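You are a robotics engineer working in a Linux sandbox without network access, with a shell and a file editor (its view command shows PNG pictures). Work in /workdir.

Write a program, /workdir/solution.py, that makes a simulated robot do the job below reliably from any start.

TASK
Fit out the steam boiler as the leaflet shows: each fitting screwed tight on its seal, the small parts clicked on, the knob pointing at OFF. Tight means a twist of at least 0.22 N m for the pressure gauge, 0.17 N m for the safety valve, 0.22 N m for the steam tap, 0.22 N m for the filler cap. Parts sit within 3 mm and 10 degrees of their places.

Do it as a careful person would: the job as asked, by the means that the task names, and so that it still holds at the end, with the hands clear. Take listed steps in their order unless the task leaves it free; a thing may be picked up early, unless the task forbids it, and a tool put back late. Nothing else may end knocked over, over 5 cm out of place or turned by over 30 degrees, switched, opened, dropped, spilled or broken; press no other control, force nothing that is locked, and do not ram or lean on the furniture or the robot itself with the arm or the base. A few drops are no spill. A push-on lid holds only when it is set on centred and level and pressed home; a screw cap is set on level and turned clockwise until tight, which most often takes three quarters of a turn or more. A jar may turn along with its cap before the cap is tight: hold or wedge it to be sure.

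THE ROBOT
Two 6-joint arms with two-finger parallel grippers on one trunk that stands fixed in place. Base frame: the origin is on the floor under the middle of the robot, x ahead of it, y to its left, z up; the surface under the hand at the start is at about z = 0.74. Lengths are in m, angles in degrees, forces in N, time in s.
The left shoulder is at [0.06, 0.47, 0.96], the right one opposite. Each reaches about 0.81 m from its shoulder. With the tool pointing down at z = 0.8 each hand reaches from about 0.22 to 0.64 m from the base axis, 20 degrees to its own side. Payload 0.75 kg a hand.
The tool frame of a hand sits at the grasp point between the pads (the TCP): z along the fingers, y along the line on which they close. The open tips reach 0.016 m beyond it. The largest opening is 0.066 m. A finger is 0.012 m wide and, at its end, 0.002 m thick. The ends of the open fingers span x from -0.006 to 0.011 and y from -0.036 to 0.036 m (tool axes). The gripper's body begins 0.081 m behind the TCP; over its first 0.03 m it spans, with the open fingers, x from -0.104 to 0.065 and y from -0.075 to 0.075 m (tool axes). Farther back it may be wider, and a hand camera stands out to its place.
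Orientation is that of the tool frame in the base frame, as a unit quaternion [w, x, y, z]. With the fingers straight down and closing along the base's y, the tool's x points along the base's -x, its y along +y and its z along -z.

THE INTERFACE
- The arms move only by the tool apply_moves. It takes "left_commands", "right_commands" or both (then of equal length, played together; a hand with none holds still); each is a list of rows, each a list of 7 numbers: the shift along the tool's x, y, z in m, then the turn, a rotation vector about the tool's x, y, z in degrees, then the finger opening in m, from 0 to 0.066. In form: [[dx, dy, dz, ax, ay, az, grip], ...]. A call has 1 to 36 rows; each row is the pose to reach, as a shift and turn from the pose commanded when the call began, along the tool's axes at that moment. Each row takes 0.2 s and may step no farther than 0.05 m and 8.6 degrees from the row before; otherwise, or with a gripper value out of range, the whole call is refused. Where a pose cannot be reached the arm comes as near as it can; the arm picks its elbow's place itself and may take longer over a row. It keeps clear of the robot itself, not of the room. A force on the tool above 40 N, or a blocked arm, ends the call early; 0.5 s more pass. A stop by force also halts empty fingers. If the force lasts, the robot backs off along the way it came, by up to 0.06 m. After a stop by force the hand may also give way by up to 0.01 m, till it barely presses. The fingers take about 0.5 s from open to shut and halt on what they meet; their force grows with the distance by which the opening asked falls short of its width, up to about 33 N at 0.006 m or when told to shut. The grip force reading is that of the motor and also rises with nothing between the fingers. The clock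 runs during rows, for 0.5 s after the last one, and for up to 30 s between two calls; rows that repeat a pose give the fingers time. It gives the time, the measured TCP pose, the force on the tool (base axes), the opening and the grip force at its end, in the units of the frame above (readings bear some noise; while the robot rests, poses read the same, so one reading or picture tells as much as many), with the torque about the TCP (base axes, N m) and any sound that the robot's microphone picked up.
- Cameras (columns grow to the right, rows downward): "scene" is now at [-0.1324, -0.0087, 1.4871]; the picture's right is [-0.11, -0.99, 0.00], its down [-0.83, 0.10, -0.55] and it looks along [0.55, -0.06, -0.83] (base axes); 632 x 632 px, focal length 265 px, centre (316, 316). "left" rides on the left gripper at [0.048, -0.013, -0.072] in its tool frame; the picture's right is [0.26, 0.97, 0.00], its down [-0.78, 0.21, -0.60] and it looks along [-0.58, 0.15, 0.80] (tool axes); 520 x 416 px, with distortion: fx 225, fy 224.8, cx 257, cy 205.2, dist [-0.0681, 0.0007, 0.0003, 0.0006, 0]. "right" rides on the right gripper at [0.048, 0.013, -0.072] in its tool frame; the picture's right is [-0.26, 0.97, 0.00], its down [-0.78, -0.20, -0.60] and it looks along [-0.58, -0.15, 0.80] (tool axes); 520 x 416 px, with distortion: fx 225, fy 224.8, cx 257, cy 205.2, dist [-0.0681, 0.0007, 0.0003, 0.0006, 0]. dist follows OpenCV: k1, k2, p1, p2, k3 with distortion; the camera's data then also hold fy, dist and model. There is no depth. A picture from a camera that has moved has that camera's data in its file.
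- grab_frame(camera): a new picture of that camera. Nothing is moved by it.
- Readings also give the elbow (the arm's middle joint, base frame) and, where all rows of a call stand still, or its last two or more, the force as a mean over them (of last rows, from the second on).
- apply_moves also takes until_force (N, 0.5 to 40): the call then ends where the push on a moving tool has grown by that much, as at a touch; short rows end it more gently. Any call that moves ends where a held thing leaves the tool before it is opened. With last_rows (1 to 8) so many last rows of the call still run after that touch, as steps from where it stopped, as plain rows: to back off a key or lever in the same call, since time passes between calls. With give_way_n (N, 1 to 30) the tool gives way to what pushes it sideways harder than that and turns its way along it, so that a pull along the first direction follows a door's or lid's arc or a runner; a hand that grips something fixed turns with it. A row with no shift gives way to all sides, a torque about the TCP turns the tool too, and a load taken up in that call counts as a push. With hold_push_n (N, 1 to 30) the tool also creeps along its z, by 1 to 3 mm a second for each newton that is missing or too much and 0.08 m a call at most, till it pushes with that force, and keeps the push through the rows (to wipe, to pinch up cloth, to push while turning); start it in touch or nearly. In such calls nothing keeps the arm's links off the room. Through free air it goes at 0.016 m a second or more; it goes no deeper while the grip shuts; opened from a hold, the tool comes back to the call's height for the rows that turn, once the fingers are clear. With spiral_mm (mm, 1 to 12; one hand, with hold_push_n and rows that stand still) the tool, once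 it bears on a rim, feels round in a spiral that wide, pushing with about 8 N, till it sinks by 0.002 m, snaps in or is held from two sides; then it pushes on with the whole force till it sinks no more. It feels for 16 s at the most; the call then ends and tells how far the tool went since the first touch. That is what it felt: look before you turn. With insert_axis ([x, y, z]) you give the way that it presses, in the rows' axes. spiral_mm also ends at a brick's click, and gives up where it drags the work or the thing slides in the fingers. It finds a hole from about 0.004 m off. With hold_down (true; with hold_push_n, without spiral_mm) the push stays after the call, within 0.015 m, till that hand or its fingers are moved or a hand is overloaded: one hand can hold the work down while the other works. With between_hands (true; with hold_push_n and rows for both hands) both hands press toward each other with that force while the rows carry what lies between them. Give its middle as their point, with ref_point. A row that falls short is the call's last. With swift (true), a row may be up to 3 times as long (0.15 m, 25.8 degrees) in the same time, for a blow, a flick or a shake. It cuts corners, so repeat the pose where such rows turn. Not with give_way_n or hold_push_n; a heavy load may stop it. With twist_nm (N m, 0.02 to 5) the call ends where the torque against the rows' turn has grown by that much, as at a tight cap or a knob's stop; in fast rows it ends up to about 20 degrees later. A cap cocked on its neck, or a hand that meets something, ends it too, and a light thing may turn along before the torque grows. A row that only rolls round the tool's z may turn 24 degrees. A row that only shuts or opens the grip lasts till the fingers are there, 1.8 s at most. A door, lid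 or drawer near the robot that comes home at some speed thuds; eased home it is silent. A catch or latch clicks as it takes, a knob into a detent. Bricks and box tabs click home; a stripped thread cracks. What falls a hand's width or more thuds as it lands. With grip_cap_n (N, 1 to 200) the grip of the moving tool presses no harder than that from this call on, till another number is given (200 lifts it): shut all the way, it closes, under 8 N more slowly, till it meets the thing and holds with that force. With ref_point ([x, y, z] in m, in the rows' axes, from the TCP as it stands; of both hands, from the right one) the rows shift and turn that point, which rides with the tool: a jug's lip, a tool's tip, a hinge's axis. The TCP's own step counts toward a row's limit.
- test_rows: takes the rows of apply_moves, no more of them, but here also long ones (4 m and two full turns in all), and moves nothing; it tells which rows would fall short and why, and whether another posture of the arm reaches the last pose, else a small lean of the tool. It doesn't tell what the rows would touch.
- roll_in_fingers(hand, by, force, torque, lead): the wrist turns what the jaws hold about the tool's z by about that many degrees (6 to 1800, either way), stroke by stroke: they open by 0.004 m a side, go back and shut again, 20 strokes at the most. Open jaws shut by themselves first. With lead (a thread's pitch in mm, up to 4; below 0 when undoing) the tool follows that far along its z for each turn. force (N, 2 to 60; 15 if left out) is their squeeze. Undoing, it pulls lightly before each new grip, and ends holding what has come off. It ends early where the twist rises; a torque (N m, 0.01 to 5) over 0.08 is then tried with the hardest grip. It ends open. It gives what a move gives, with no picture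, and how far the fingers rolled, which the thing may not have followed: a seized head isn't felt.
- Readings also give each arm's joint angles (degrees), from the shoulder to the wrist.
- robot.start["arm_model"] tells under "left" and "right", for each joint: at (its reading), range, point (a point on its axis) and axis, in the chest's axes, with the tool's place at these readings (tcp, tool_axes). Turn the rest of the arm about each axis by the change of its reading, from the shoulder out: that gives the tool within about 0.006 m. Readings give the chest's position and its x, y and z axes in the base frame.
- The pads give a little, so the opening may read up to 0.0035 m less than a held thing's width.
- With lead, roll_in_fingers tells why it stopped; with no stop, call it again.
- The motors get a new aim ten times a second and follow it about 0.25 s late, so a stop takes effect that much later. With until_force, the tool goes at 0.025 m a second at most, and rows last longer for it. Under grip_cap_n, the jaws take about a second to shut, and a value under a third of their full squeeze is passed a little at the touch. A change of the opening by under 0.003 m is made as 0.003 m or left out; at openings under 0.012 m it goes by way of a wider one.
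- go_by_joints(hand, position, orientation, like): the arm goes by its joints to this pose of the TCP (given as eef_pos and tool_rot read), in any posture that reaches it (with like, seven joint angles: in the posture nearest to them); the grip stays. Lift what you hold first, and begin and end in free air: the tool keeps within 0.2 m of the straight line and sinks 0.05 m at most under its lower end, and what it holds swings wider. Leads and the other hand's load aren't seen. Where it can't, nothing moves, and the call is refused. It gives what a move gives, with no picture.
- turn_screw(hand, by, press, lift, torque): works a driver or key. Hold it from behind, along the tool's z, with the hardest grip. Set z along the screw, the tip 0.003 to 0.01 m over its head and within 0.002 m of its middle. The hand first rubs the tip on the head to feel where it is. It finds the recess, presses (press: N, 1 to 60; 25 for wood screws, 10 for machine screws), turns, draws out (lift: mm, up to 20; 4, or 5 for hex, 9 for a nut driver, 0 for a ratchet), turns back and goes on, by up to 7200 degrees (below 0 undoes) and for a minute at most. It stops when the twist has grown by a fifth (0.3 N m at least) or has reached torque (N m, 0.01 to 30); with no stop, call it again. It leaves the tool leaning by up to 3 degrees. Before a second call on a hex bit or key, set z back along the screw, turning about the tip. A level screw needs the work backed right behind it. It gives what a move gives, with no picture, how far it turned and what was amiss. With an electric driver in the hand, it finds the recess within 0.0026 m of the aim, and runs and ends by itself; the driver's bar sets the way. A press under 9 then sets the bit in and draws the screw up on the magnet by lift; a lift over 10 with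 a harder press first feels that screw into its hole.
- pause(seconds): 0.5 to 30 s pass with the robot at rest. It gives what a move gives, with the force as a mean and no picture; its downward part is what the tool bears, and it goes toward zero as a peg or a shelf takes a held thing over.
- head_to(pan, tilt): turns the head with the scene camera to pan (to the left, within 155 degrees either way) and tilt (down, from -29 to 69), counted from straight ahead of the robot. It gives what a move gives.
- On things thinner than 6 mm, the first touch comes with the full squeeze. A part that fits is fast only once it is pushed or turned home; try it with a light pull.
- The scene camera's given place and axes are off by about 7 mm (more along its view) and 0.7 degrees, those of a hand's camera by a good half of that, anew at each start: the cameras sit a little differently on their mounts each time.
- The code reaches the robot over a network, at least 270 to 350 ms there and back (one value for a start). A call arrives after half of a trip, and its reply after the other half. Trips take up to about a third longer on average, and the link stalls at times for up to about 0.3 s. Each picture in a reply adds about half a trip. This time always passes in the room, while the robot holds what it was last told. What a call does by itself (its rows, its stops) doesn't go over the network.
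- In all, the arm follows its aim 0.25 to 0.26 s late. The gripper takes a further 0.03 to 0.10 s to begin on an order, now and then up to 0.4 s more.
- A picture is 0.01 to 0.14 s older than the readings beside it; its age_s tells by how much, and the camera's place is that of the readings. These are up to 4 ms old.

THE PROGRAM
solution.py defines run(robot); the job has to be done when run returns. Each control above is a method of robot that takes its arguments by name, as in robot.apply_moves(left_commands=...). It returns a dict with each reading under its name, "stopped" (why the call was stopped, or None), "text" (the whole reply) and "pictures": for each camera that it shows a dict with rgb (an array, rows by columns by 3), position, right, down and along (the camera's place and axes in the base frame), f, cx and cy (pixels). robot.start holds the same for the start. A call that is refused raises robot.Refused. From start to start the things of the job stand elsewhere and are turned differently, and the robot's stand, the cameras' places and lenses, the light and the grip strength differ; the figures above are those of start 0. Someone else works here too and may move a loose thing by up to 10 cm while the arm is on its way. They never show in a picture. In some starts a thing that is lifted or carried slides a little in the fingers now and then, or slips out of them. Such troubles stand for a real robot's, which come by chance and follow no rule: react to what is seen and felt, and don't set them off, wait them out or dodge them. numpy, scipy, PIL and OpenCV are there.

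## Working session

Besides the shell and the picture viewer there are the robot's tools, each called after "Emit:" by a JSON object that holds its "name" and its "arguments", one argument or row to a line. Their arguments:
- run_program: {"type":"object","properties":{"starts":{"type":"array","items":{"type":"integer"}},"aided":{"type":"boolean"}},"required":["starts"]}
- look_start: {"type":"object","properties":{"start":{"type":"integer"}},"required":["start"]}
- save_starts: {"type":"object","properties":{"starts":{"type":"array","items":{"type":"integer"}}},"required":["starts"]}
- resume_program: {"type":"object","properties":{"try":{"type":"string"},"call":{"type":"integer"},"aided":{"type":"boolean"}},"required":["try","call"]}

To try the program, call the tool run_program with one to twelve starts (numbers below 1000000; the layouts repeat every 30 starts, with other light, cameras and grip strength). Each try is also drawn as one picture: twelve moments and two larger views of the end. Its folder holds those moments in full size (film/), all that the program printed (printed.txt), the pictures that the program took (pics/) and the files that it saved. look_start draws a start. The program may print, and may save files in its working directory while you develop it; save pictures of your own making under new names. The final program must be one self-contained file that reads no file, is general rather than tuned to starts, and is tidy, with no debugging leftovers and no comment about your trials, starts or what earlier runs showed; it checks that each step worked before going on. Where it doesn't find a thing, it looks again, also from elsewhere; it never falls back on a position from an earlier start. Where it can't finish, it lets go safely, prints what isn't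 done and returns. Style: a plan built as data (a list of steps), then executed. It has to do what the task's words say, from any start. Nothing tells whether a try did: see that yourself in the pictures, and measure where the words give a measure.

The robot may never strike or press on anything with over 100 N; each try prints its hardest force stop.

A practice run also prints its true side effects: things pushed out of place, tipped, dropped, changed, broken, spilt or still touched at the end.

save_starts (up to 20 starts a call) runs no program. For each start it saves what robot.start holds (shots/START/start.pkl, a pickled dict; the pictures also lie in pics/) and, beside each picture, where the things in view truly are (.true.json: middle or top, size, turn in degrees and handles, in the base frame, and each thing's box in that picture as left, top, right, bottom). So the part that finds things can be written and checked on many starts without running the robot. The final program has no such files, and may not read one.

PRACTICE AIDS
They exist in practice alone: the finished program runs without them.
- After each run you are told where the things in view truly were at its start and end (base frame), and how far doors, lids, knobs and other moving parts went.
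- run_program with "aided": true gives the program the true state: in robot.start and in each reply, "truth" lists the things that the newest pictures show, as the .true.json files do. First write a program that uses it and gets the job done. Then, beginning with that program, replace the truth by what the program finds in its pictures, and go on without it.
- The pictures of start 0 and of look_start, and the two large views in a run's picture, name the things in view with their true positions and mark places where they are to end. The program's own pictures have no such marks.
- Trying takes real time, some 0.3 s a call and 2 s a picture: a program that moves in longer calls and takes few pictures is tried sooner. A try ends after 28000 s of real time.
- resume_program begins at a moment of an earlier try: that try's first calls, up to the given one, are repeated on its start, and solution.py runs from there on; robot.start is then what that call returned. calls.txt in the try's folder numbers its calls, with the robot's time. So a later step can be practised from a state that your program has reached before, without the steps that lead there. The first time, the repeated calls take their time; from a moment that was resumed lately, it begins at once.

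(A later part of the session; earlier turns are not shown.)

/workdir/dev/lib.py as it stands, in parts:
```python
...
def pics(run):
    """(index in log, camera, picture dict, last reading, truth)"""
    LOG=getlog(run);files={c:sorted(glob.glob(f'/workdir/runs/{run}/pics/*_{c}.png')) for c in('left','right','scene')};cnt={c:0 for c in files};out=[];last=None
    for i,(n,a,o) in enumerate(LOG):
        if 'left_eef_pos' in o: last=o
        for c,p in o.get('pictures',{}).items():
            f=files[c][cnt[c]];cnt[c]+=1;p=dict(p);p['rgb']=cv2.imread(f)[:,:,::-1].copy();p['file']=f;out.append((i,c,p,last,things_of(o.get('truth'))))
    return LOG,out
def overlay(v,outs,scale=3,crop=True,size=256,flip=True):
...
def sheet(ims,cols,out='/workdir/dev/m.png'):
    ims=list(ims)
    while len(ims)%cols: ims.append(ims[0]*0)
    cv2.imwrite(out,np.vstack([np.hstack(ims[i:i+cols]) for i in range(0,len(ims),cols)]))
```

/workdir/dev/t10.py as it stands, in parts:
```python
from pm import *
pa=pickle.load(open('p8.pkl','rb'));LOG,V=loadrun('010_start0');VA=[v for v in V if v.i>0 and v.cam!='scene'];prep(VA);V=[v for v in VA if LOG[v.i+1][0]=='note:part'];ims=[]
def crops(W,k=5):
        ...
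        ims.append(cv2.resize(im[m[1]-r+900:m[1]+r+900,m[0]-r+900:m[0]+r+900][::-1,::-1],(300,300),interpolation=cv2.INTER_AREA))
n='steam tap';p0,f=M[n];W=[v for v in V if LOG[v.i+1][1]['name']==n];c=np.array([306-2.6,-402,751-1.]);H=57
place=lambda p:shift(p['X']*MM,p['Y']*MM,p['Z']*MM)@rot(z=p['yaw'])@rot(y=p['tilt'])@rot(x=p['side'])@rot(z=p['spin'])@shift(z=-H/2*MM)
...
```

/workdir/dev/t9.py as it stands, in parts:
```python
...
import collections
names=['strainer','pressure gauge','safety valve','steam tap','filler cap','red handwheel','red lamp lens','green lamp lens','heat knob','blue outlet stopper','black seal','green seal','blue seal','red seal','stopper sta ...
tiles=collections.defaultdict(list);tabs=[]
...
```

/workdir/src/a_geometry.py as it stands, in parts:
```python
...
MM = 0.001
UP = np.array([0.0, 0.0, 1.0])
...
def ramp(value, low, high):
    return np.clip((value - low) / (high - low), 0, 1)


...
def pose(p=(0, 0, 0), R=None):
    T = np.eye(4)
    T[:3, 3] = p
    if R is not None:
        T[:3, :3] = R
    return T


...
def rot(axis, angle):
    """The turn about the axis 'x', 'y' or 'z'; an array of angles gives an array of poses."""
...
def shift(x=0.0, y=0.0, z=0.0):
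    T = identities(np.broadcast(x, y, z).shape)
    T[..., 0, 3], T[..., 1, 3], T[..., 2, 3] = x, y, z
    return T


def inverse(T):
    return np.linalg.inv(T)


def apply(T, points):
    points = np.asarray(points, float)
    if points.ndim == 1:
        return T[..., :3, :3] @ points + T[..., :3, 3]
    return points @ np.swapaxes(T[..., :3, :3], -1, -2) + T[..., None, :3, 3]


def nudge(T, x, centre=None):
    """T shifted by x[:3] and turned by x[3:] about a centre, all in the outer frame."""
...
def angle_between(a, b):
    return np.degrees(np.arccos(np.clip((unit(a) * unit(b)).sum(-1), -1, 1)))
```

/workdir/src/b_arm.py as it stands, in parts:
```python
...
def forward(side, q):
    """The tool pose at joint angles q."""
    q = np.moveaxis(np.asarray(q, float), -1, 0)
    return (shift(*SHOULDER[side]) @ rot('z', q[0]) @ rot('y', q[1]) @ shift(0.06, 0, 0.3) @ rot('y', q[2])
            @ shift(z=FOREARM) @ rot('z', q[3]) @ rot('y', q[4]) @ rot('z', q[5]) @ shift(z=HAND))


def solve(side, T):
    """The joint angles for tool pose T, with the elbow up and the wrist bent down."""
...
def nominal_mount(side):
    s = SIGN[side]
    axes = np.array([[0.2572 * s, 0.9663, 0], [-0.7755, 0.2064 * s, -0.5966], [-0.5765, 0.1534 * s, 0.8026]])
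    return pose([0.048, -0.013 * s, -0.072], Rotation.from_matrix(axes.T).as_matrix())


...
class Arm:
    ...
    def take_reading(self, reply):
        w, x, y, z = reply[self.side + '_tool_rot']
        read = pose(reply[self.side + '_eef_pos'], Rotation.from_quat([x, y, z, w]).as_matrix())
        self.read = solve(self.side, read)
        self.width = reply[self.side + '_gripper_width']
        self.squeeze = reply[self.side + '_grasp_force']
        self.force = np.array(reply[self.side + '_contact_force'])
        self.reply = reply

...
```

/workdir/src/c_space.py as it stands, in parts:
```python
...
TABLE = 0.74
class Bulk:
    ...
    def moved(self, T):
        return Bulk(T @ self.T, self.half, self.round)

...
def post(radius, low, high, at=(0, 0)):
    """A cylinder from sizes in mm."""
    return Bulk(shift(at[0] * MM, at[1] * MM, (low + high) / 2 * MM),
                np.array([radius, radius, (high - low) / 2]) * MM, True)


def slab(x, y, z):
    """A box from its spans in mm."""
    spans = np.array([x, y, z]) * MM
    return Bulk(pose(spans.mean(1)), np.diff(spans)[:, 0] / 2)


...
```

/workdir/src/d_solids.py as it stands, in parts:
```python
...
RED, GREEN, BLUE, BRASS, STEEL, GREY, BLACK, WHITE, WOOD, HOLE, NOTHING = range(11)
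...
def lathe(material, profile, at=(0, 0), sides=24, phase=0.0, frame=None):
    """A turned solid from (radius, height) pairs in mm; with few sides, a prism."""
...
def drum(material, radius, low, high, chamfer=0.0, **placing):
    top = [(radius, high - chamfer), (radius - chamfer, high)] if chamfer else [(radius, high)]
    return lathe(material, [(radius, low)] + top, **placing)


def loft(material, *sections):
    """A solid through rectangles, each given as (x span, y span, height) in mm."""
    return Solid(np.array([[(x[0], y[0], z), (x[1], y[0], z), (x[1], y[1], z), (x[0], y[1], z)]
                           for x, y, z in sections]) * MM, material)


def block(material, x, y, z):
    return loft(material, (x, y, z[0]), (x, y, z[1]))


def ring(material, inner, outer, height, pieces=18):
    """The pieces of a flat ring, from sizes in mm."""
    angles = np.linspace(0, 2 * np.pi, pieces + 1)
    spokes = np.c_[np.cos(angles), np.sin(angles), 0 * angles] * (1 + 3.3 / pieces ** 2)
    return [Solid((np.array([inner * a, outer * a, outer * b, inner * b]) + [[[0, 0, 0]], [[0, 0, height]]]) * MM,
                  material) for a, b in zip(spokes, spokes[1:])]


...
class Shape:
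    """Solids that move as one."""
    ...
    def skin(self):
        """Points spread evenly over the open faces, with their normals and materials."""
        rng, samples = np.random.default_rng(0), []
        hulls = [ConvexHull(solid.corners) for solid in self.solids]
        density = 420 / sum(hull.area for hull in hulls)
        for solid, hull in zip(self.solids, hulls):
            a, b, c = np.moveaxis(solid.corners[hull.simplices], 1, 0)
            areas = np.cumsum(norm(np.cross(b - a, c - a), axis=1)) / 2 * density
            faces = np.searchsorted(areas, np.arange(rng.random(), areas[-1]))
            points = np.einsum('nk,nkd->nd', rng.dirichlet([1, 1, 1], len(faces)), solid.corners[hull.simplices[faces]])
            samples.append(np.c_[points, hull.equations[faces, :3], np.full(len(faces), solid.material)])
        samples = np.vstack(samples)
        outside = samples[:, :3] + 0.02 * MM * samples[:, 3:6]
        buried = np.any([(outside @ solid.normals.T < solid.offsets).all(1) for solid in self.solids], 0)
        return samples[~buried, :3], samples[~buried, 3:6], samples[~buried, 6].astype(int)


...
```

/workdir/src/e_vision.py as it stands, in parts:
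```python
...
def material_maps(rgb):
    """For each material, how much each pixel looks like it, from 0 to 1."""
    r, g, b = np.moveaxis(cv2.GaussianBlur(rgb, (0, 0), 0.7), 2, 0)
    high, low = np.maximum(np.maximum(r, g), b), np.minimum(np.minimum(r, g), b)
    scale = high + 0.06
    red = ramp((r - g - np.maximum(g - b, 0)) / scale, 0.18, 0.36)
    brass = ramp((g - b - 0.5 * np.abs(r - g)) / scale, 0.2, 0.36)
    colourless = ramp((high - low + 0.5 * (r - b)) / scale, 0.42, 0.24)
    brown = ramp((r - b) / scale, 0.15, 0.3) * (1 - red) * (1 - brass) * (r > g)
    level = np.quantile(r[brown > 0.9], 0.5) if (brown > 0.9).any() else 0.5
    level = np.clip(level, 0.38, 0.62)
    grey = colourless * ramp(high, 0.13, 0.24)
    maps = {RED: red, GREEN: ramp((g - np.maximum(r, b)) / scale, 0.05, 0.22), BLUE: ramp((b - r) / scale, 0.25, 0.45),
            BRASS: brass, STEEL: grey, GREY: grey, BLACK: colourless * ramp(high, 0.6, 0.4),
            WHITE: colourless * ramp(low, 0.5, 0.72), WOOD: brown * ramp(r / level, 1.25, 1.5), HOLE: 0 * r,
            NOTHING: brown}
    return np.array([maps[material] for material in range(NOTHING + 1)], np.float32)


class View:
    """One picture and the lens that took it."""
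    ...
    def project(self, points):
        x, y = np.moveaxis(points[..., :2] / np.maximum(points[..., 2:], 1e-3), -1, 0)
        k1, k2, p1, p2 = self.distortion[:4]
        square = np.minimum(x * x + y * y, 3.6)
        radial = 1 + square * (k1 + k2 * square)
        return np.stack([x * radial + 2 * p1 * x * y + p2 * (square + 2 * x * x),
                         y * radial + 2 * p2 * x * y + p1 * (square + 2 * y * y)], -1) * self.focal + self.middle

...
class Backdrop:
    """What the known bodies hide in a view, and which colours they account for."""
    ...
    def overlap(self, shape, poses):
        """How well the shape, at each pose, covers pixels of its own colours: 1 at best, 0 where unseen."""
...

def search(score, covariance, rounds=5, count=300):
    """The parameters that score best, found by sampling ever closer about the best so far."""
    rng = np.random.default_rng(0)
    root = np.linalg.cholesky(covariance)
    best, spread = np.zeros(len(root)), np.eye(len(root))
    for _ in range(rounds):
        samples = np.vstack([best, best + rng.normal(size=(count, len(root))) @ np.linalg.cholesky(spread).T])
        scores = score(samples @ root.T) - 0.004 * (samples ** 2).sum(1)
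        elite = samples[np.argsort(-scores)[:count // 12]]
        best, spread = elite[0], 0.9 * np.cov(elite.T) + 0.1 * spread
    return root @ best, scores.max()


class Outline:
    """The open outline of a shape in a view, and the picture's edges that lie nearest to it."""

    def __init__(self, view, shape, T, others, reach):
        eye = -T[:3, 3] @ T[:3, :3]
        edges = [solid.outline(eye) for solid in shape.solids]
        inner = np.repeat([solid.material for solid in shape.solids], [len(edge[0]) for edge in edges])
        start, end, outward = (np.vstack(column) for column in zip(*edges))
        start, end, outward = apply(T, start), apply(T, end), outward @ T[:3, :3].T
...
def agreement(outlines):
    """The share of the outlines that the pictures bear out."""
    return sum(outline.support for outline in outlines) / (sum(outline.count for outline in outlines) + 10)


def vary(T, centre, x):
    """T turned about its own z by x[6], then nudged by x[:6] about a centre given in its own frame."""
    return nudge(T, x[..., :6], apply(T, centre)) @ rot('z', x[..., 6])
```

View /workdir/dev/m.png

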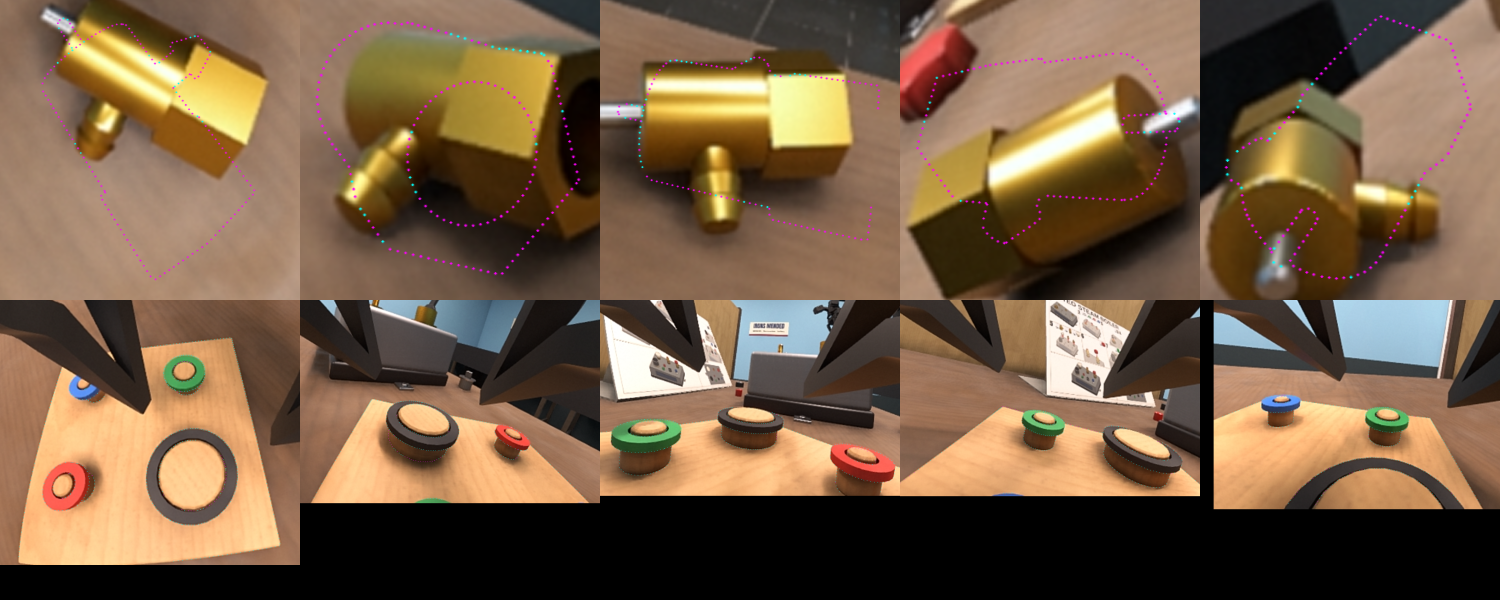

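```bash
cd /workdir; cat > src/f_things.py <<'E'


# ---------------------------------------------------------------------------- the things of the job
# Sizes are in mm. A part's frame lies at its lower end, z along its axis; the boiler's on its top face.

BOILER_HEIGHT = 0.099
STUDS = {'GAUGE': (100, 13.6, 4.8, 2.2), 'SAFETY': (0, 15.15, 6.45, 3.75), 'STEAM': (-100, 16.85, 8.2, 5.4)}
SITES = {'WATER': (-36, 100), 'OUTLET': (-36, -105), 'red post': (-10, 30), 'green post': (-56, 30),
         'knob pin': (-39, -35), **{name: (56, stud[0]) for name, stud in STUDS.items()}}


def boiler_marks():
    solids = []
    for y, hexagon, radius, bore in STUDS.values():
        solids += [drum(BRASS, hexagon, 0, 4.6, at=(56, y), sides=6), drum(BRASS, radius, 4.6, 22.8, 0.65, at=(56, y)),
                   drum(HOLE, bore, 22.8, 22.85, at=(56, y), sides=14)]
    for site, colour, disc, radius in (('red post', RED, 11.9, 4.7), ('green post', GREEN, 13.4, 6.3)):
        solids += [drum(colour, disc, 0, 0.3, at=SITES[site]), drum(WHITE, radius, 0.3, 8.6, 0.65, at=SITES[site])]
    water, outlet = {'at': SITES['WATER'], 'sides': 32}, {'at': SITES['OUTLET']}
    return solids + [drum(BRASS, 25.9, 0, 4.6, **water), drum(BRASS, 19.25, 4.6, 30.8, 0.65, **water),
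                     drum(BLACK, 14.15, 30.8, 30.85, **water), drum(STEEL, 2.85, 0, 11.8, 0.65, at=SITES['knob pin']),
                     drum(STEEL, 10.9, 0, 20, **outlet), drum(HOLE, 5.05, 20, 20.05, **outlet)]


BOILER_BOX = loft(GREY, ((-88, 98), (-145.6, 145.6), -86), ((-88, 98), (-145.6, 145.6), -3.4),
                  ((-84.6, 94.6), (-142.2, 142.2), 0))
BOILER_MARKS = Shape(*boiler_marks())
BOILER = Shape(BOILER_BOX, *BOILER_MARKS.solids)
BOILER_FOOT = Shape(block(BLACK, (-91, 101), (-149, 149), (-99, -74)), block(GREY, (-7, 17), (-172, 172), (-99, -94)))
BOILER_BULKS = [slab((-90, 100), (-148, 148), (-99, 0)), slab((-7, 17), (-172, 172), (-99, -93)),
                post(26, 0, 4.6, SITES['WATER']), post(19.3, 0, 31, SITES['WATER']), post(11, 0, 20, SITES['OUTLET']),
                post(4.7, 0, 8.6, SITES['red post']), post(6.3, 0, 8.6, SITES['green post']),
                post(2.9, 0, 12, SITES['knob pin'])]
for y_, hexagon_, radius_, _ in STUDS.values():
    BOILER_BULKS += [post(hexagon_, 0, 4.6, (56, y_)), post(radius_, 0, 23, (56, y_))]

FINGER = [Shape(loft(BLACK, ((-26.4, 23.35), (7.13 * s, 32.9 * s), -55), ((-0.65, 9.17), (0, 1.93 * s), 16)))
          for s in (1, -1)]
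KNUCKLE = [Shape(drum(BLACK, 13, 7.5 * s, 31 * s, sides=16, frame=shift(0.0166, 0, -0.0511) @ rot('x', -90)),
                 block(BLACK, (-25, 28), (7.5 * s, 32 * s), (-85, -55))) for s in (1, -1)]


class Thing:
    """Something on the table: how it looks, the room it takes, and how a hand may take it."""

    def __init__(self, name, colour, solids, bulks, tilts=(0,), period=0, holds=(), reversible=False):
        self.name, self.colour, self.shape, self.bulks = name, colour, Shape(*solids), bulks
        self.tilts = tilts            # of its axis, in the poses in which it can rest; the usual one first
        self.period = period          # its look repeats after this turn about its axis; 0 if it is round
        self.holds = holds            # (height, half width, step between the azimuths at which the jaws fit)
        self.reversible = reversible  # either end may be up
        self.T, self.fitted = None, False

    @property
    def centre(self):
        return apply(self.T, self.shape.centre)

    def resting(self, tilt, x, y, floor):
        """Its pose when it rests at that tilt with its middle over x, y."""
        T = rot('y', tilt) @ pose(-self.shape.centre)
        return shift(x, y, floor - apply(T, self.shape.corners)[:, 2].min()) @ T


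def seal(name, colour, inner, outer):
    return Thing(name, colour, ring(colour, inner, outer, 4), [post(outer, 0, 4)], holds=[(2, outer, 0)],
                 reversible=True)


def lens(name, colour, radius):
    return Thing(name, colour, [drum(colour, radius, 0, 17, 0.8)], [post(radius, 0, 17)], (0, 90, 180),
                 holds=[(10, radius, 0)])


SEAL_PEGS = {'black seal': ((-35, -35), 18.2), 'green seal': ((35, -35), 7.7), 'blue seal': ((35, 40), 4.0),
             'red seal': ((-35, 40), 5.7)}
SPOUT = shift(z=0.03) @ rot('y', 90)


def make_things():
    """Everything that lies about, in the order in which it is best looked for."""
    board = block(WOOD, (-80, 80), (-80, 80), (0, 10))
    pegs = [solid for at, radius in SEAL_PEGS.values()
            for solid in (drum(WOOD, radius + 3.7, 10, 22, at=at), drum(WOOD, radius, 22, 27.6, at=at))]
    lobes = [drum(RED, 6.4, 0, 16, at=rot('z', a)[:2, 0] * 13.6, sides=14) for a in range(0, 360, 60)]
    things = [
        Thing('seal board', WOOD, [board] + pegs, [slab((-80, 80), (-80, 80), (0, 10))]
              + [post(radius + 3.7, 10, 22, at) for at, radius in SEAL_PEGS.values()], period=360),
        Thing('fitting board', WOOD, [board], [slab((-80, 80), (-80, 80), (0, 10))], period=90),
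        Thing('stopper stand', WOOD, [drum(WOOD, 22, 0, 20), drum(HOLE, 5, 20, 20.05)], [post(22, 0, 20)]),
        seal('black seal', BLACK, 19.8, 25.8), seal('green seal', GREEN, 9.05, 15.05),
        seal('red seal', RED, 7.25, 13.35), seal('blue seal', BLUE, 5.55, 11.75),
        Thing('filler cap', BLACK, [drum(BLACK, 24.8, 0, 46, 0.8, sides=32)], [post(25, 0, 46)], (0, 90, 180),
              holds=[(36, 24.8, 0)]),
        Thing('pressure gauge', WHITE,
              [drum(BRASS, 11.5, 0, 22, sides=6, phase=30), drum(BRASS, 8.5, 22, 27.5),
               drum(STEEL, 24.75, 27.5, 45, 1.6, sides=32), drum(WHITE, 22.2, 45, 45.05, sides=32)],
              [post(11.5, 0, 27.5), post(24.8, 27.5, 45)], (0, 65, 180), 60, [(36.5, 24.75, 0)]),
        Thing('strainer', STEEL,
              [drum(STEEL, 12.5, 0, 22), drum(STEEL, 18, 22, 24, sides=32), block(STEEL, (-7, 7), (-2.5, 2.5), (24, 38))],
              [post(12.5, 0, 22), post(18, 22, 24), slab((-7, 7), (-2.5, 2.5), (24, 38))], (0, 80), 180,
              [(32, 2.5, 180)]),
        Thing('red handwheel', RED, [drum(RED, 20, 0, 16, sides=6)] + lobes, [post(19, 0, 16)], (0, 90, 180), 60,
              [(9, 17.6, 60)]),
        Thing('safety valve', BRASS,
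              [drum(BRASS, 13, 0, 18, sides=6, phase=30), drum(BRASS, 10.45, 18, 30.1),
               lathe(BRASS, [(12.5, 30.1), (12.5, 53.8), (6.3, 57)]), drum(RED, 3, 57, 62, sides=14),
               drum(RED, 6.55, 62, 66), drum(HOLE, 6.8, -0.05, 0)],
              [post(12.7, 0, 54), post(6.6, 54, 66)], (89, 0), 60, [(38, 12.5, 0), (46, 12.5, 0)]),
        Thing('steam tap', BRASS,
              [drum(BRASS, 15.5, 0, 18, sides=6, phase=30), drum(BRASS, 13, 18, 47, 0.7),
               drum(STEEL, 3, 47, 57, 0.7, sides=14), drum(BRASS, 4.3, 10, 19, sides=14, frame=SPOUT),
               lathe(BRASS, [(5.5, 19), (4, 26)], sides=14, frame=SPOUT), drum(HOLE, 8.5, -0.05, 0)],
              [post(15, 0, 18), post(13, 18, 47), post(3, 47, 57), post(5.5, 0, 26).moved(SPOUT)], (95, 0), 360,
              [(41, 13, 0)]),
        Thing('heat knob', BLACK,
              [drum(BLACK, 16.4, 0, 20, 0.9), block(WHITE, (0.8, 15.1), (-2.15, 2.15), (20, 20.1))],
              [post(16.4, 0, 20)], (0, 90, 180), 360, [(12, 16.4, 0)]),
        Thing('blue stopper', BLUE, [lathe(STEEL, [(3.2, 0), (4.2, 1), (4.2, 16.2)]), drum(BLUE, 10, 16.2, 36, 0.7)],
              [post(4.2, 0, 16), post(10, 16, 36)], (91, 180), holds=[(27, 10, 0)]),
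        lens('green lens', GREEN, 10), lens('red lens', RED, 8.5)]
    return {thing.name: thing for thing in things}
E
cd dev; cat > t11.py <<'E'
from lib import *
LOG,P=pics('010_start0');TH=make_things()
OFF={'left':np.array([-1.05,0.2,-0.1,2.55,0.85,1.48]),'right':np.array([0.53,-0.25,0.49,-1.09,0.17,4.49])}
MT={'left':[0.34,-0.27,5.48,-.19,-.03,-.04],'right':[-0.72,0.16,-1.13,-.13,.35,-.35]}
def mk(i,c,p,o,t):
    v=View(p);M=nudge(nominal_mount(c),np.array(MT[c])*[MM,MM,MM,1,1,1]);w,x,y,z=o[c+'_tool_rot']
    v.pose=forward(c,solve(c,pose(o[c+'_eef_pos'],Rotation.from_quat([x,y,z,w]).as_matrix()))+OFF[c])@M
    v.others=[(S[k],inverse(M)@shift(y=s*o[c+'_gripper_width']/2)) for S in(FINGER,KNUCKLE) for k,s in enumerate((1,-1))];v.truth=t;return v
ims=[]
for n in ['steam tap','safety valve','blue outlet stopper','pressure gauge','heat knob','red handwheel','filler cap']:
    V=[mk(*a) for a in P if a[0]+1<len(LOG) and LOG[a[0]+1][0]=='note:part' and LOG[a[0]+1][1]['name']==n][:3]
    th=TH[n.replace(' outlet','')];c=V[0].truth[n]['centre'];t0=time.time();B=[Backdrop(v,v.others) for v in V];t1=time.time()
    T0=th.resting(th.tilts[0],c[0]+.004,c[1]-.005,TABLE);lying=th.tilts[0]>30
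    sig=np.array([.006,.006,.003,3,3,100 if lying else .1,max(th.period/3,.1)])
    x,sc=search(lambda x:sum(b.overlap(th.shape,inverse(v.pose)@vary(T0,th.shape.centre,x)) for b,v in zip(B,V))/len(V),np.diag(sig**2),rounds=7);t2=time.time()
    T0=vary(T0,th.shape.centre,x);sig=np.array([.003,.003,.003,4,4,4,10])
    x,C,O=fit([(v,th.shape,lambda x,v=v:inverse(v.pose)@vary(T0,th.shape.centre,x),v.others) for v in V],np.diag(sig**2));T=vary(T0,th.shape.centre,x)
    print(n,'score %.2f agree %.2f'%(sc,agreement(O)),x*[1e3,1e3,1e3,1,1,1,1],(apply(T,th.shape.centre)-c)*1e3,'tilt %.1f'%angle_between(T[:3,2],UP),'t %.2f %.2f %.2f'%(t1-t0,t2-t1,time.time()-t2))
    if 'tap' in n: pickle.dump(T,open('tap.pkl','wb'))
    ims+=[overlay(v,[o],size=220) for v,o in zip(V,O)]
sheet(ims,7)
E
python3 t11.py
```

```text
steam tap score 0.24 agree 0.18 [ 0.18 -0.54 -1.7  -2.87 -2.82 -4.05 12.3 ] [-9.69 -1.92  0.13] tilt 92.5 t 0.02 0.32 0.05
safety valve score 0.41 agree 0.29 [-3.2   0.7   3.82  0.37 -1.56  1.66  9.78] [-4.2   1.36 -0.69] tilt 89.6 t 0.02 0.33 0.05
blue outlet stopper score 0.76 agree 0.55 [-0.32  1.06  0.45  1.32  1.84 -2.57 -0.38] [-2.58 -0.07 -0.78] tilt 92.4 t 0.02 0.40 0.04
pressure gauge score 0.35 agree 0.40 [-0.01 -0.23  0.11  1.16  0.34 -0.09 -0.57] [-3.51  0.49  0.72] tilt 0.4 t 0.02 0.28 0.06
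heat knob score 0.78 agree 0.46 [-0.78 -1.54  1.04 -1.37  5.25 -0.81 -6.81] [-3.09  0.8  -1.47] tilt 3.0 t 0.02 0.42 0.04
red handwheel score 0.99 agree 0.56 [ 0.43 -0.94  0.08  0.66 -0.5   0.48  2.88] [-2.91 -1.33 -0.28] tilt 0.8 t 0.02 0.25 0.05
filler cap score -0.02 agree 0.11 [-4.96  2.14  1.47 -3.71  4.93  0.01  0.6 ] [ 4.51 -0.56 -6.53] tilt 5.6 t 0.02 0.42 0.04
```

View /workdir/dev/m.png

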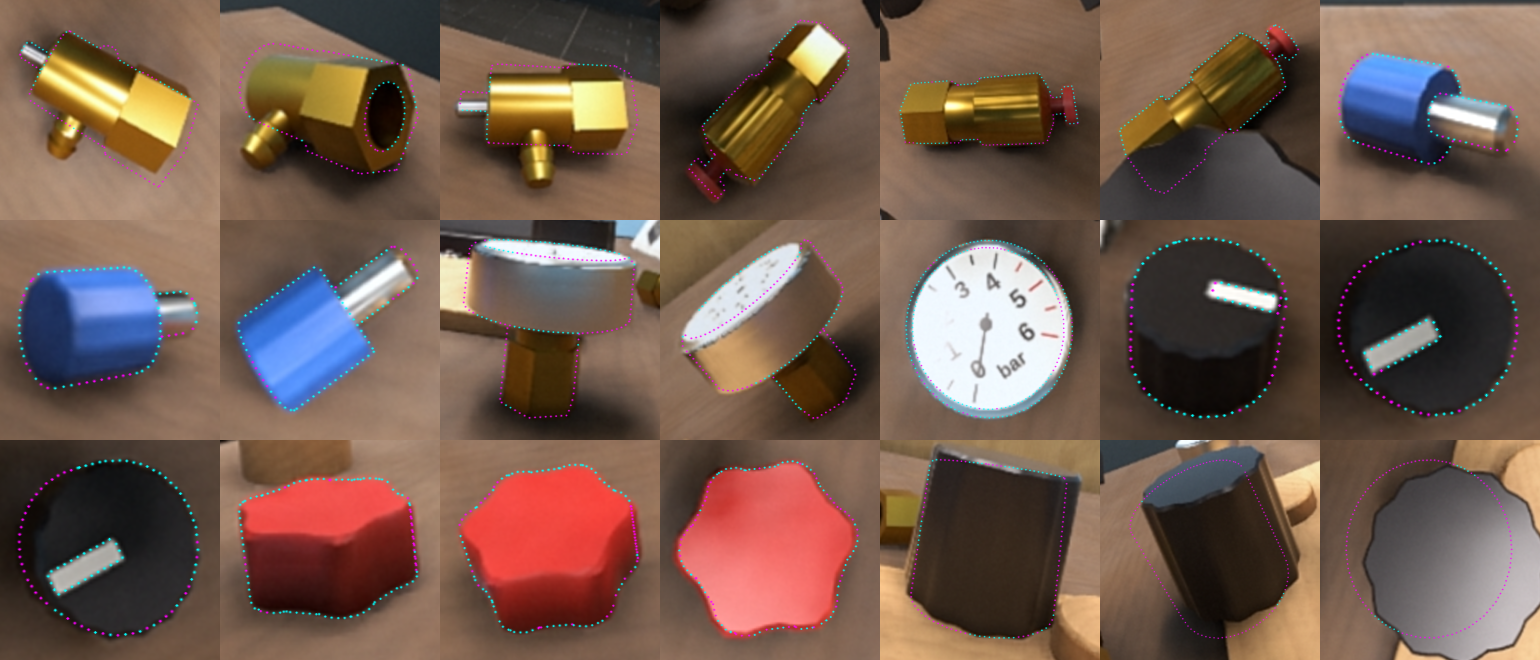

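```bash
cd /workdir; python3 - <<'E'
s=open('src/e_vision.py').read()
a=s.index('def search(');b=s.index('class Outline')
s=s[:a]+'''def search(score, covariance, seeds=None, rounds=8):
    """The parameters that score best near any of the seeds, bred from the best so far in ever smaller steps."""
    rng = np.random.default_rng(0)
    root = np.linalg.cholesky(covariance)
    seeds = np.zeros((1, len(root))) if seeds is None else seeds
    kept = np.c_[np.zeros(seeds.shape), seeds, score(seeds)]
    for i in range(rounds):
        young = np.resize(kept, (max(160, 3 * len(kept)), kept.shape[1]))
        z, seed = np.split(young[:, :-1], 2, axis=1)
        z += rng.normal(size=z.shape) * (rng.random(z.shape) < 0.6) * 1.2 * 0.7 ** i
        young[:, -1] = score(seed + z @ root.T) - 0.006 * (z ** 2).sum(1)
        kept = np.vstack([kept, young])
        kept = kept[np.argsort(-kept[:, -1])[:max(4, 32 >> i // 2)]]
    z, seed = np.split(kept[0, :-1], 2)
    return seed + root @ z, kept[0, -1]


'''+s[b:]
s=s.replace("BLACK: colourless * ramp(high, 0.6, 0.4),","BLACK: black,")
s=s.replace("    maps = {RED","    black = np.maximum(colourless * ramp(high, 0.75, 0.45), ramp(high, 0.28, 0.19) * (1 - brass) * (1 - red))\n    maps = {RED")
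s=s.replace("NOTHING: brown}","NOTHING: brown * (1 - black)}")
open('src/e_vision.py','w').write(s)
s=open('src/d_solids.py').read().replace('density = 420 /','density = 300 /');open('src/d_solids.py','w').write(s)
s=open('dev/t11.py').read()
s=s.replace("sig=np.array([.006,.006,.003,3,3,100 if lying else .1,max(th.period/3,.1)])","sig=np.array([.005,.005,.003,3,3,12 if lying else .1,20 if th.period else .1]);seeds=np.array([[0,0,0,0,0,a,b] for a in range(0,360 if lying else 1,24) for b in range(0,max(th.period,1),45)],float)")
s=s.replace("np.diag(sig**2),rounds=7)","np.diag(sig**2),seeds)")
open('dev/t11.py','w').write(s)
E
cd dev; python3 t11.py
```

```text
steam tap score 0.22 agree 0.13 [-3.13  0.06 -2.54 -2.12 -1.29 -6.94  3.81] [-7.41 -5.06  2.58] tilt 92.6 t 0.02 0.18 0.05
safety valve score 0.38 agree 0.30 [-4.54  1.31  3.01  0.14  0.18  2.16 -0.53] [-4.15  1.38 -0.54] tilt 89.7 t 0.02 0.14 0.05
blue outlet stopper score 0.75 agree 0.54 [ 0.15  0.98  0.16  0.6   0.99 -4.21 -0.02] [-2.59 -0.08 -0.82] tilt 92.4 t 0.02 0.19 0.04
pressure gauge score 0.37 agree 0.39 [-1.5  -0.01  0.61  0.38  1.03  0.02  0.11] [-3.47  0.57  0.71] tilt 0.4 t 0.02 0.13 0.06
heat knob score 0.93 agree 0.45 [  1.23   1.51   0.98   3.91   1.08  -2.63 -15.91] [-3.14  0.71 -1.43] tilt 2.6 t 0.02 0.19 0.04
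red handwheel score 0.98 agree 0.57 [ 0.14 -0.03 -0.17  0.23 -1.05 -0.1  -0.73] [-2.92 -1.34 -0.28] tilt 0.8 t 0.02 0.12 0.05
filler cap score 0.74 agree 0.24 [-4.57  1.23  5.4   2.74  3.09 -0.37 -1.86] [-0.57 -0.91 -3.5 ] tilt 3.5 t 0.02 0.19 0.04
```

```bash
cd /workdir/dev; cat > t12.py <<'E'
exec(open('t11.py').read().split('ims=[]')[0]);ims=[];m2=[]
for n,k in [('steam tap',0),('steam tap',1),('steam tap',2),('safety valve',0),('safety valve',1),('pressure gauge',0),('filler cap',1)]:
    v=[mk(*a) for a in P if a[0]+1<len(LOG) and LOG[a[0]+1][0]=='note:part' and LOG[a[0]+1][1]['name']==n][k]
    u=v.project(apply(inverse(v.pose),np.array(v.truth[n]['centre']))).astype(int);cr=lambda a:cv2.resize(cv2.copyMakeBorder(a,60,60,60,60,0)[u[1]:u[1]+120,u[0]:u[0]+120],(220,220))
    ims.append(cr((v.rgb[:,:,::-1]*255).astype(np.uint8)));m2.append(cr((np.dstack([v.maps[BLACK],v.maps[BRASS],np.maximum(v.maps[RED],v.maps[STEEL]*.5)])*255).astype(np.uint8)))
    print(n,(v.rgb[u[1]-12:u[1]+13:6,u[0]]*255).astype(int).tolist())
sheet(ims+m2,7)
E
python3 t12.py
```

```text
steam tap [[79, 52, 14], [122, 73, 13], [167, 119, 30], [254, 250, 170], [228, 188, 75]]
steam tap [[25, 12, 2], [51, 27, 1], [83, 48, 4], [104, 71, 17], [132, 108, 39]]
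steam tap [[226, 182, 74], [233, 185, 73], [93, 55, 2], [141, 93, 22], [246, 219, 110]]
safety valve [[107, 74, 19], [115, 81, 21], [102, 71, 13], [184, 144, 56], [176, 140, 52]]
safety valve [[65, 54, 17], [68, 52, 3], [210, 163, 60], [134, 96, 24], [132, 95, 30]]
pressure gauge [[61, 40, 6], [52, 32, 5], [107, 88, 75], [101, 89, 80], [99, 92, 88]]
filler cap [[38, 27, 19], [36, 26, 18], [35, 26, 17], [35, 25, 17], [34, 24, 16]]
```

View /workdir/dev/m.png

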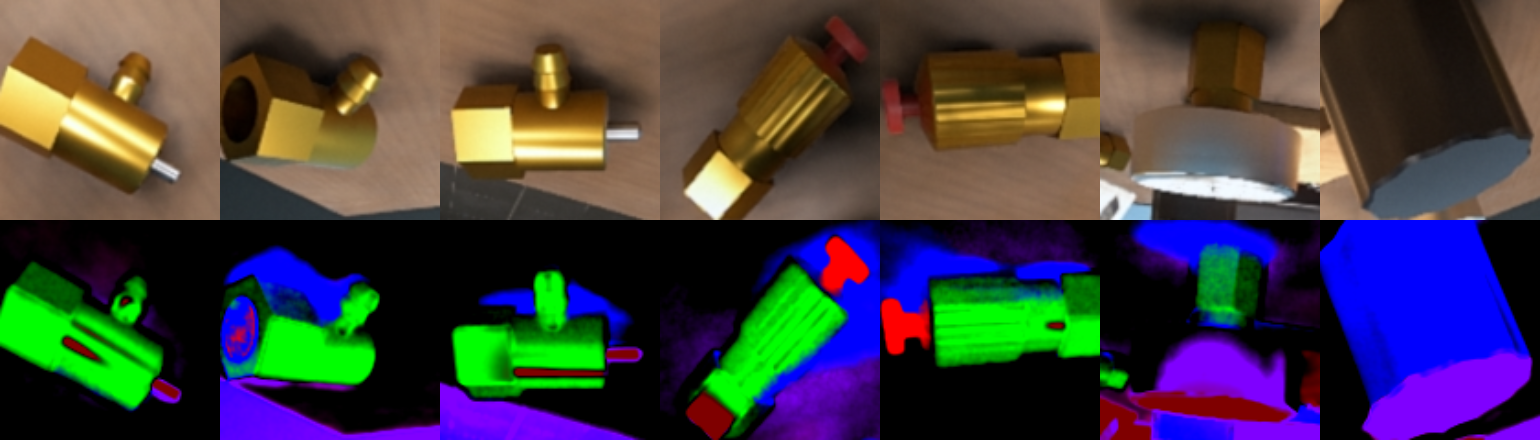

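```bash
cd /workdir; python3 - <<'E'
s=open('src/e_vision.py').read()
s=s.replace('''    brass = ramp((g - b - 0.5 * np.abs(r - g)) / scale, 0.2, 0.36)
''','''    yellow = (g - b) / (g + 0.03)
    gleam = ramp(g / scale, 0.82, 0.88) * ramp(yellow, 0.08, 0.18) * ramp(r, 0.8, 0.95)
    brass = np.maximum(ramp(yellow, 0.41, 0.55) * (r > 0.9 * g) * (r < 2.2 * g), gleam)
''')
s=s.replace("ramp(high, 0.28, 0.19) * (1 - brass) * (1 - red))","0.8 * ramp(high, 0.25, 0.17) * (1 - brass) * (1 - red))")
open('src/e_vision.py','w').write(s)
E
cd dev; python3 t11.py; sed -i 's/^R=\[minimize.*$/T=pickle.load(open("tap.pkl","rb"));cc=apply(T,np.array([0,0,.0285]))*1000;yaw=np.degrees(np.arctan2(T[1,2],T[0,2]));tl=np.degrees(np.arccos(T[2,2]));Q=(inverse(rot(z=yaw)@rot(y=tl))@T);x=np.r_[cc,yaw,np.degrees(np.arctan2(Q[1,0],Q[0,0]))]/; s/^x=min(R.*$//' t10.py; sed -i '/^def ringS/,/^p=kba(W,sb,p,/d' t10.py; python3 t10.py
```

```text
steam tap score 0.46 agree 0.29 [-2.22 -2.17 -1.43  1.08 -0.27 -5.85  8.95] [-2.4  -1.32  6.16] tilt 95.9 t 0.02 0.18 0.05
safety valve score 0.73 agree 0.45 [-0.79  0.09  0.84  0.74  0.15  0.71  1.33] [-4.24  1.32 -0.58] tilt 89.4 t 0.02 0.16 0.05
blue outlet stopper score 0.75 agree 0.55 [ 0.15  0.99  0.17  0.69  1.01 -4.25  0.34] [-2.59 -0.07 -0.81] tilt 92.4 t 0.02 0.19 0.04
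pressure gauge score 0.54 agree 0.40 [ 0.14 -0.81  0.1   2.7   0.05 -0.08 -0.53] [-3.29  0.63  0.7 ] tilt 0.3 t 0.02 0.13 0.05
heat knob score 0.85 agree 0.46 [ 0.58  0.88 -0.01  1.87  2.02 -1.34 -8.46] [-3.14  0.72 -1.42] tilt 2.7 t 0.02 0.18 0.04
red handwheel score 0.98 agree 0.57 [ 0.14 -0.03 -0.17  0.23 -1.05 -0.1  -0.73] [-2.92 -1.34 -0.28] tilt 0.8 t 0.02 0.12 0.05
filler cap score 0.50 agree 0.33 [-5.57  2.32  3.52  0.38 -0.27 -0.52 -3.32] [-2.6   0.81 -1.09] tilt 1.3 t 0.02 0.19 0.04
n 496 med 1.171 inl 0.37 nudge [0.224 0.222 0.229 0.045 0.048 0.03 ]
n 719 med 0.268 inl 0.73 nudge [0.075 0.07  0.13  0.03  0.016 0.015]
X=299.18, Y=-405.48, Z=751.90, spin=139.58(0.7), tilt=95.27(0.3), yaw=-65.90, R=15.54, hh=17.70(0.4), r=12.08, h=45.66, sr=2.08, H=57.00, sz=29.86(0.4), pr=4.35(1.1), br=6.18(0.5), b0=19.32(0.9), b1=24.58(0.8), er=2.50(0.7), bore=8.36, c=0.62
```

View /workdir/dev/m.png

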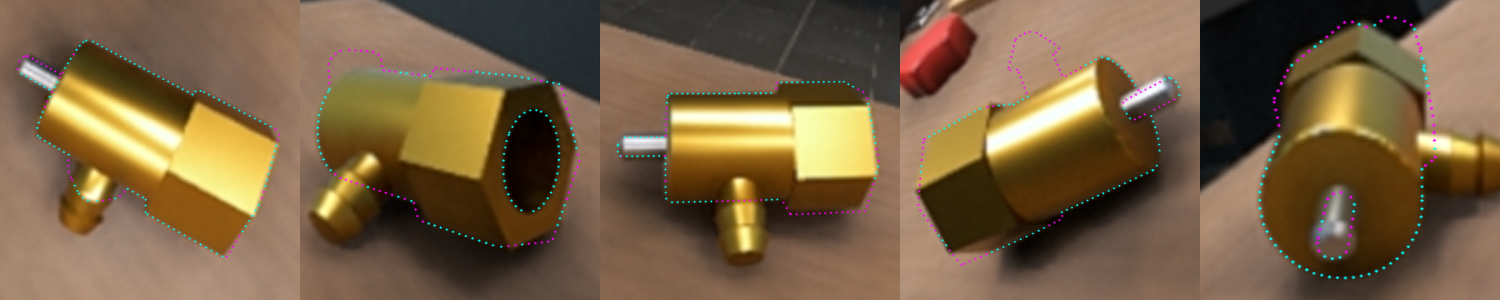

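```bash
cd /workdir/dev; python3 - <<'E'
s=open('t11.py').read()
s=s.replace("    print(n,'score","""    if th.period==360:
        sup=[sum(Outline(v,th.shape,inverse(v.pose)@T@rot('z',a),v.others,3).support for v in V) for a in range(0,360,15)];print(np.round(sup));T0=T@rot('z',15*np.argmax(sup))
        x,C,O=fit([(v,th.shape,lambda x,v=v:inverse(v.pose)@vary(T0,th.shape.centre,x),v.others) for v in V],np.diag(sig**2));T=vary(T0,th.shape.centre,x)
    print(n,'score""")
open('t11.py','w').write(s)
E
python3 t11.py | head -3; python3 t10.py
```

```text
[108.  79.  89.  90. 101.  78.  89.  91.  99.  77.  91.  90. 104.  83.  93.  93. 108.  86. 101. 104. 118.  89. 100. 101.]
steam tap score 0.46 agree 0.35 [-1.26  0.11 -1.34  0.13  0.27 -2.49 -1.56] [-2.53  0.04 -1.39] tilt 96.2 t 0.03 0.21 0.29
safety valve score 0.73 agree 0.45 [-0.79  0.09  0.84  0.74  0.15  0.71  1.33] [-4.24  1.32 -0.58] tilt 89.4 t 0.02 0.16 0.06
n 519 med 1.201 inl 0.39 nudge [0.207 0.23  0.284 0.065 0.042 0.032]
n 746 med 0.17 inl 0.88 nudge [0.062 0.056 0.174 0.033 0.02  0.02 ]
X=299.15, Y=-405.38, Z=751.88, spin=67.29(0.5), tilt=95.66, yaw=-65.86, R=14.71, hh=17.98(0.3), r=12.10, h=45.80, sr=2.78, H=57.00, sz=30.01, pr=5.08, br=5.27(0.4), b0=18.91(1.3), b1=25.75, er=4.02(0.3), bore=8.34, c=0.64
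```

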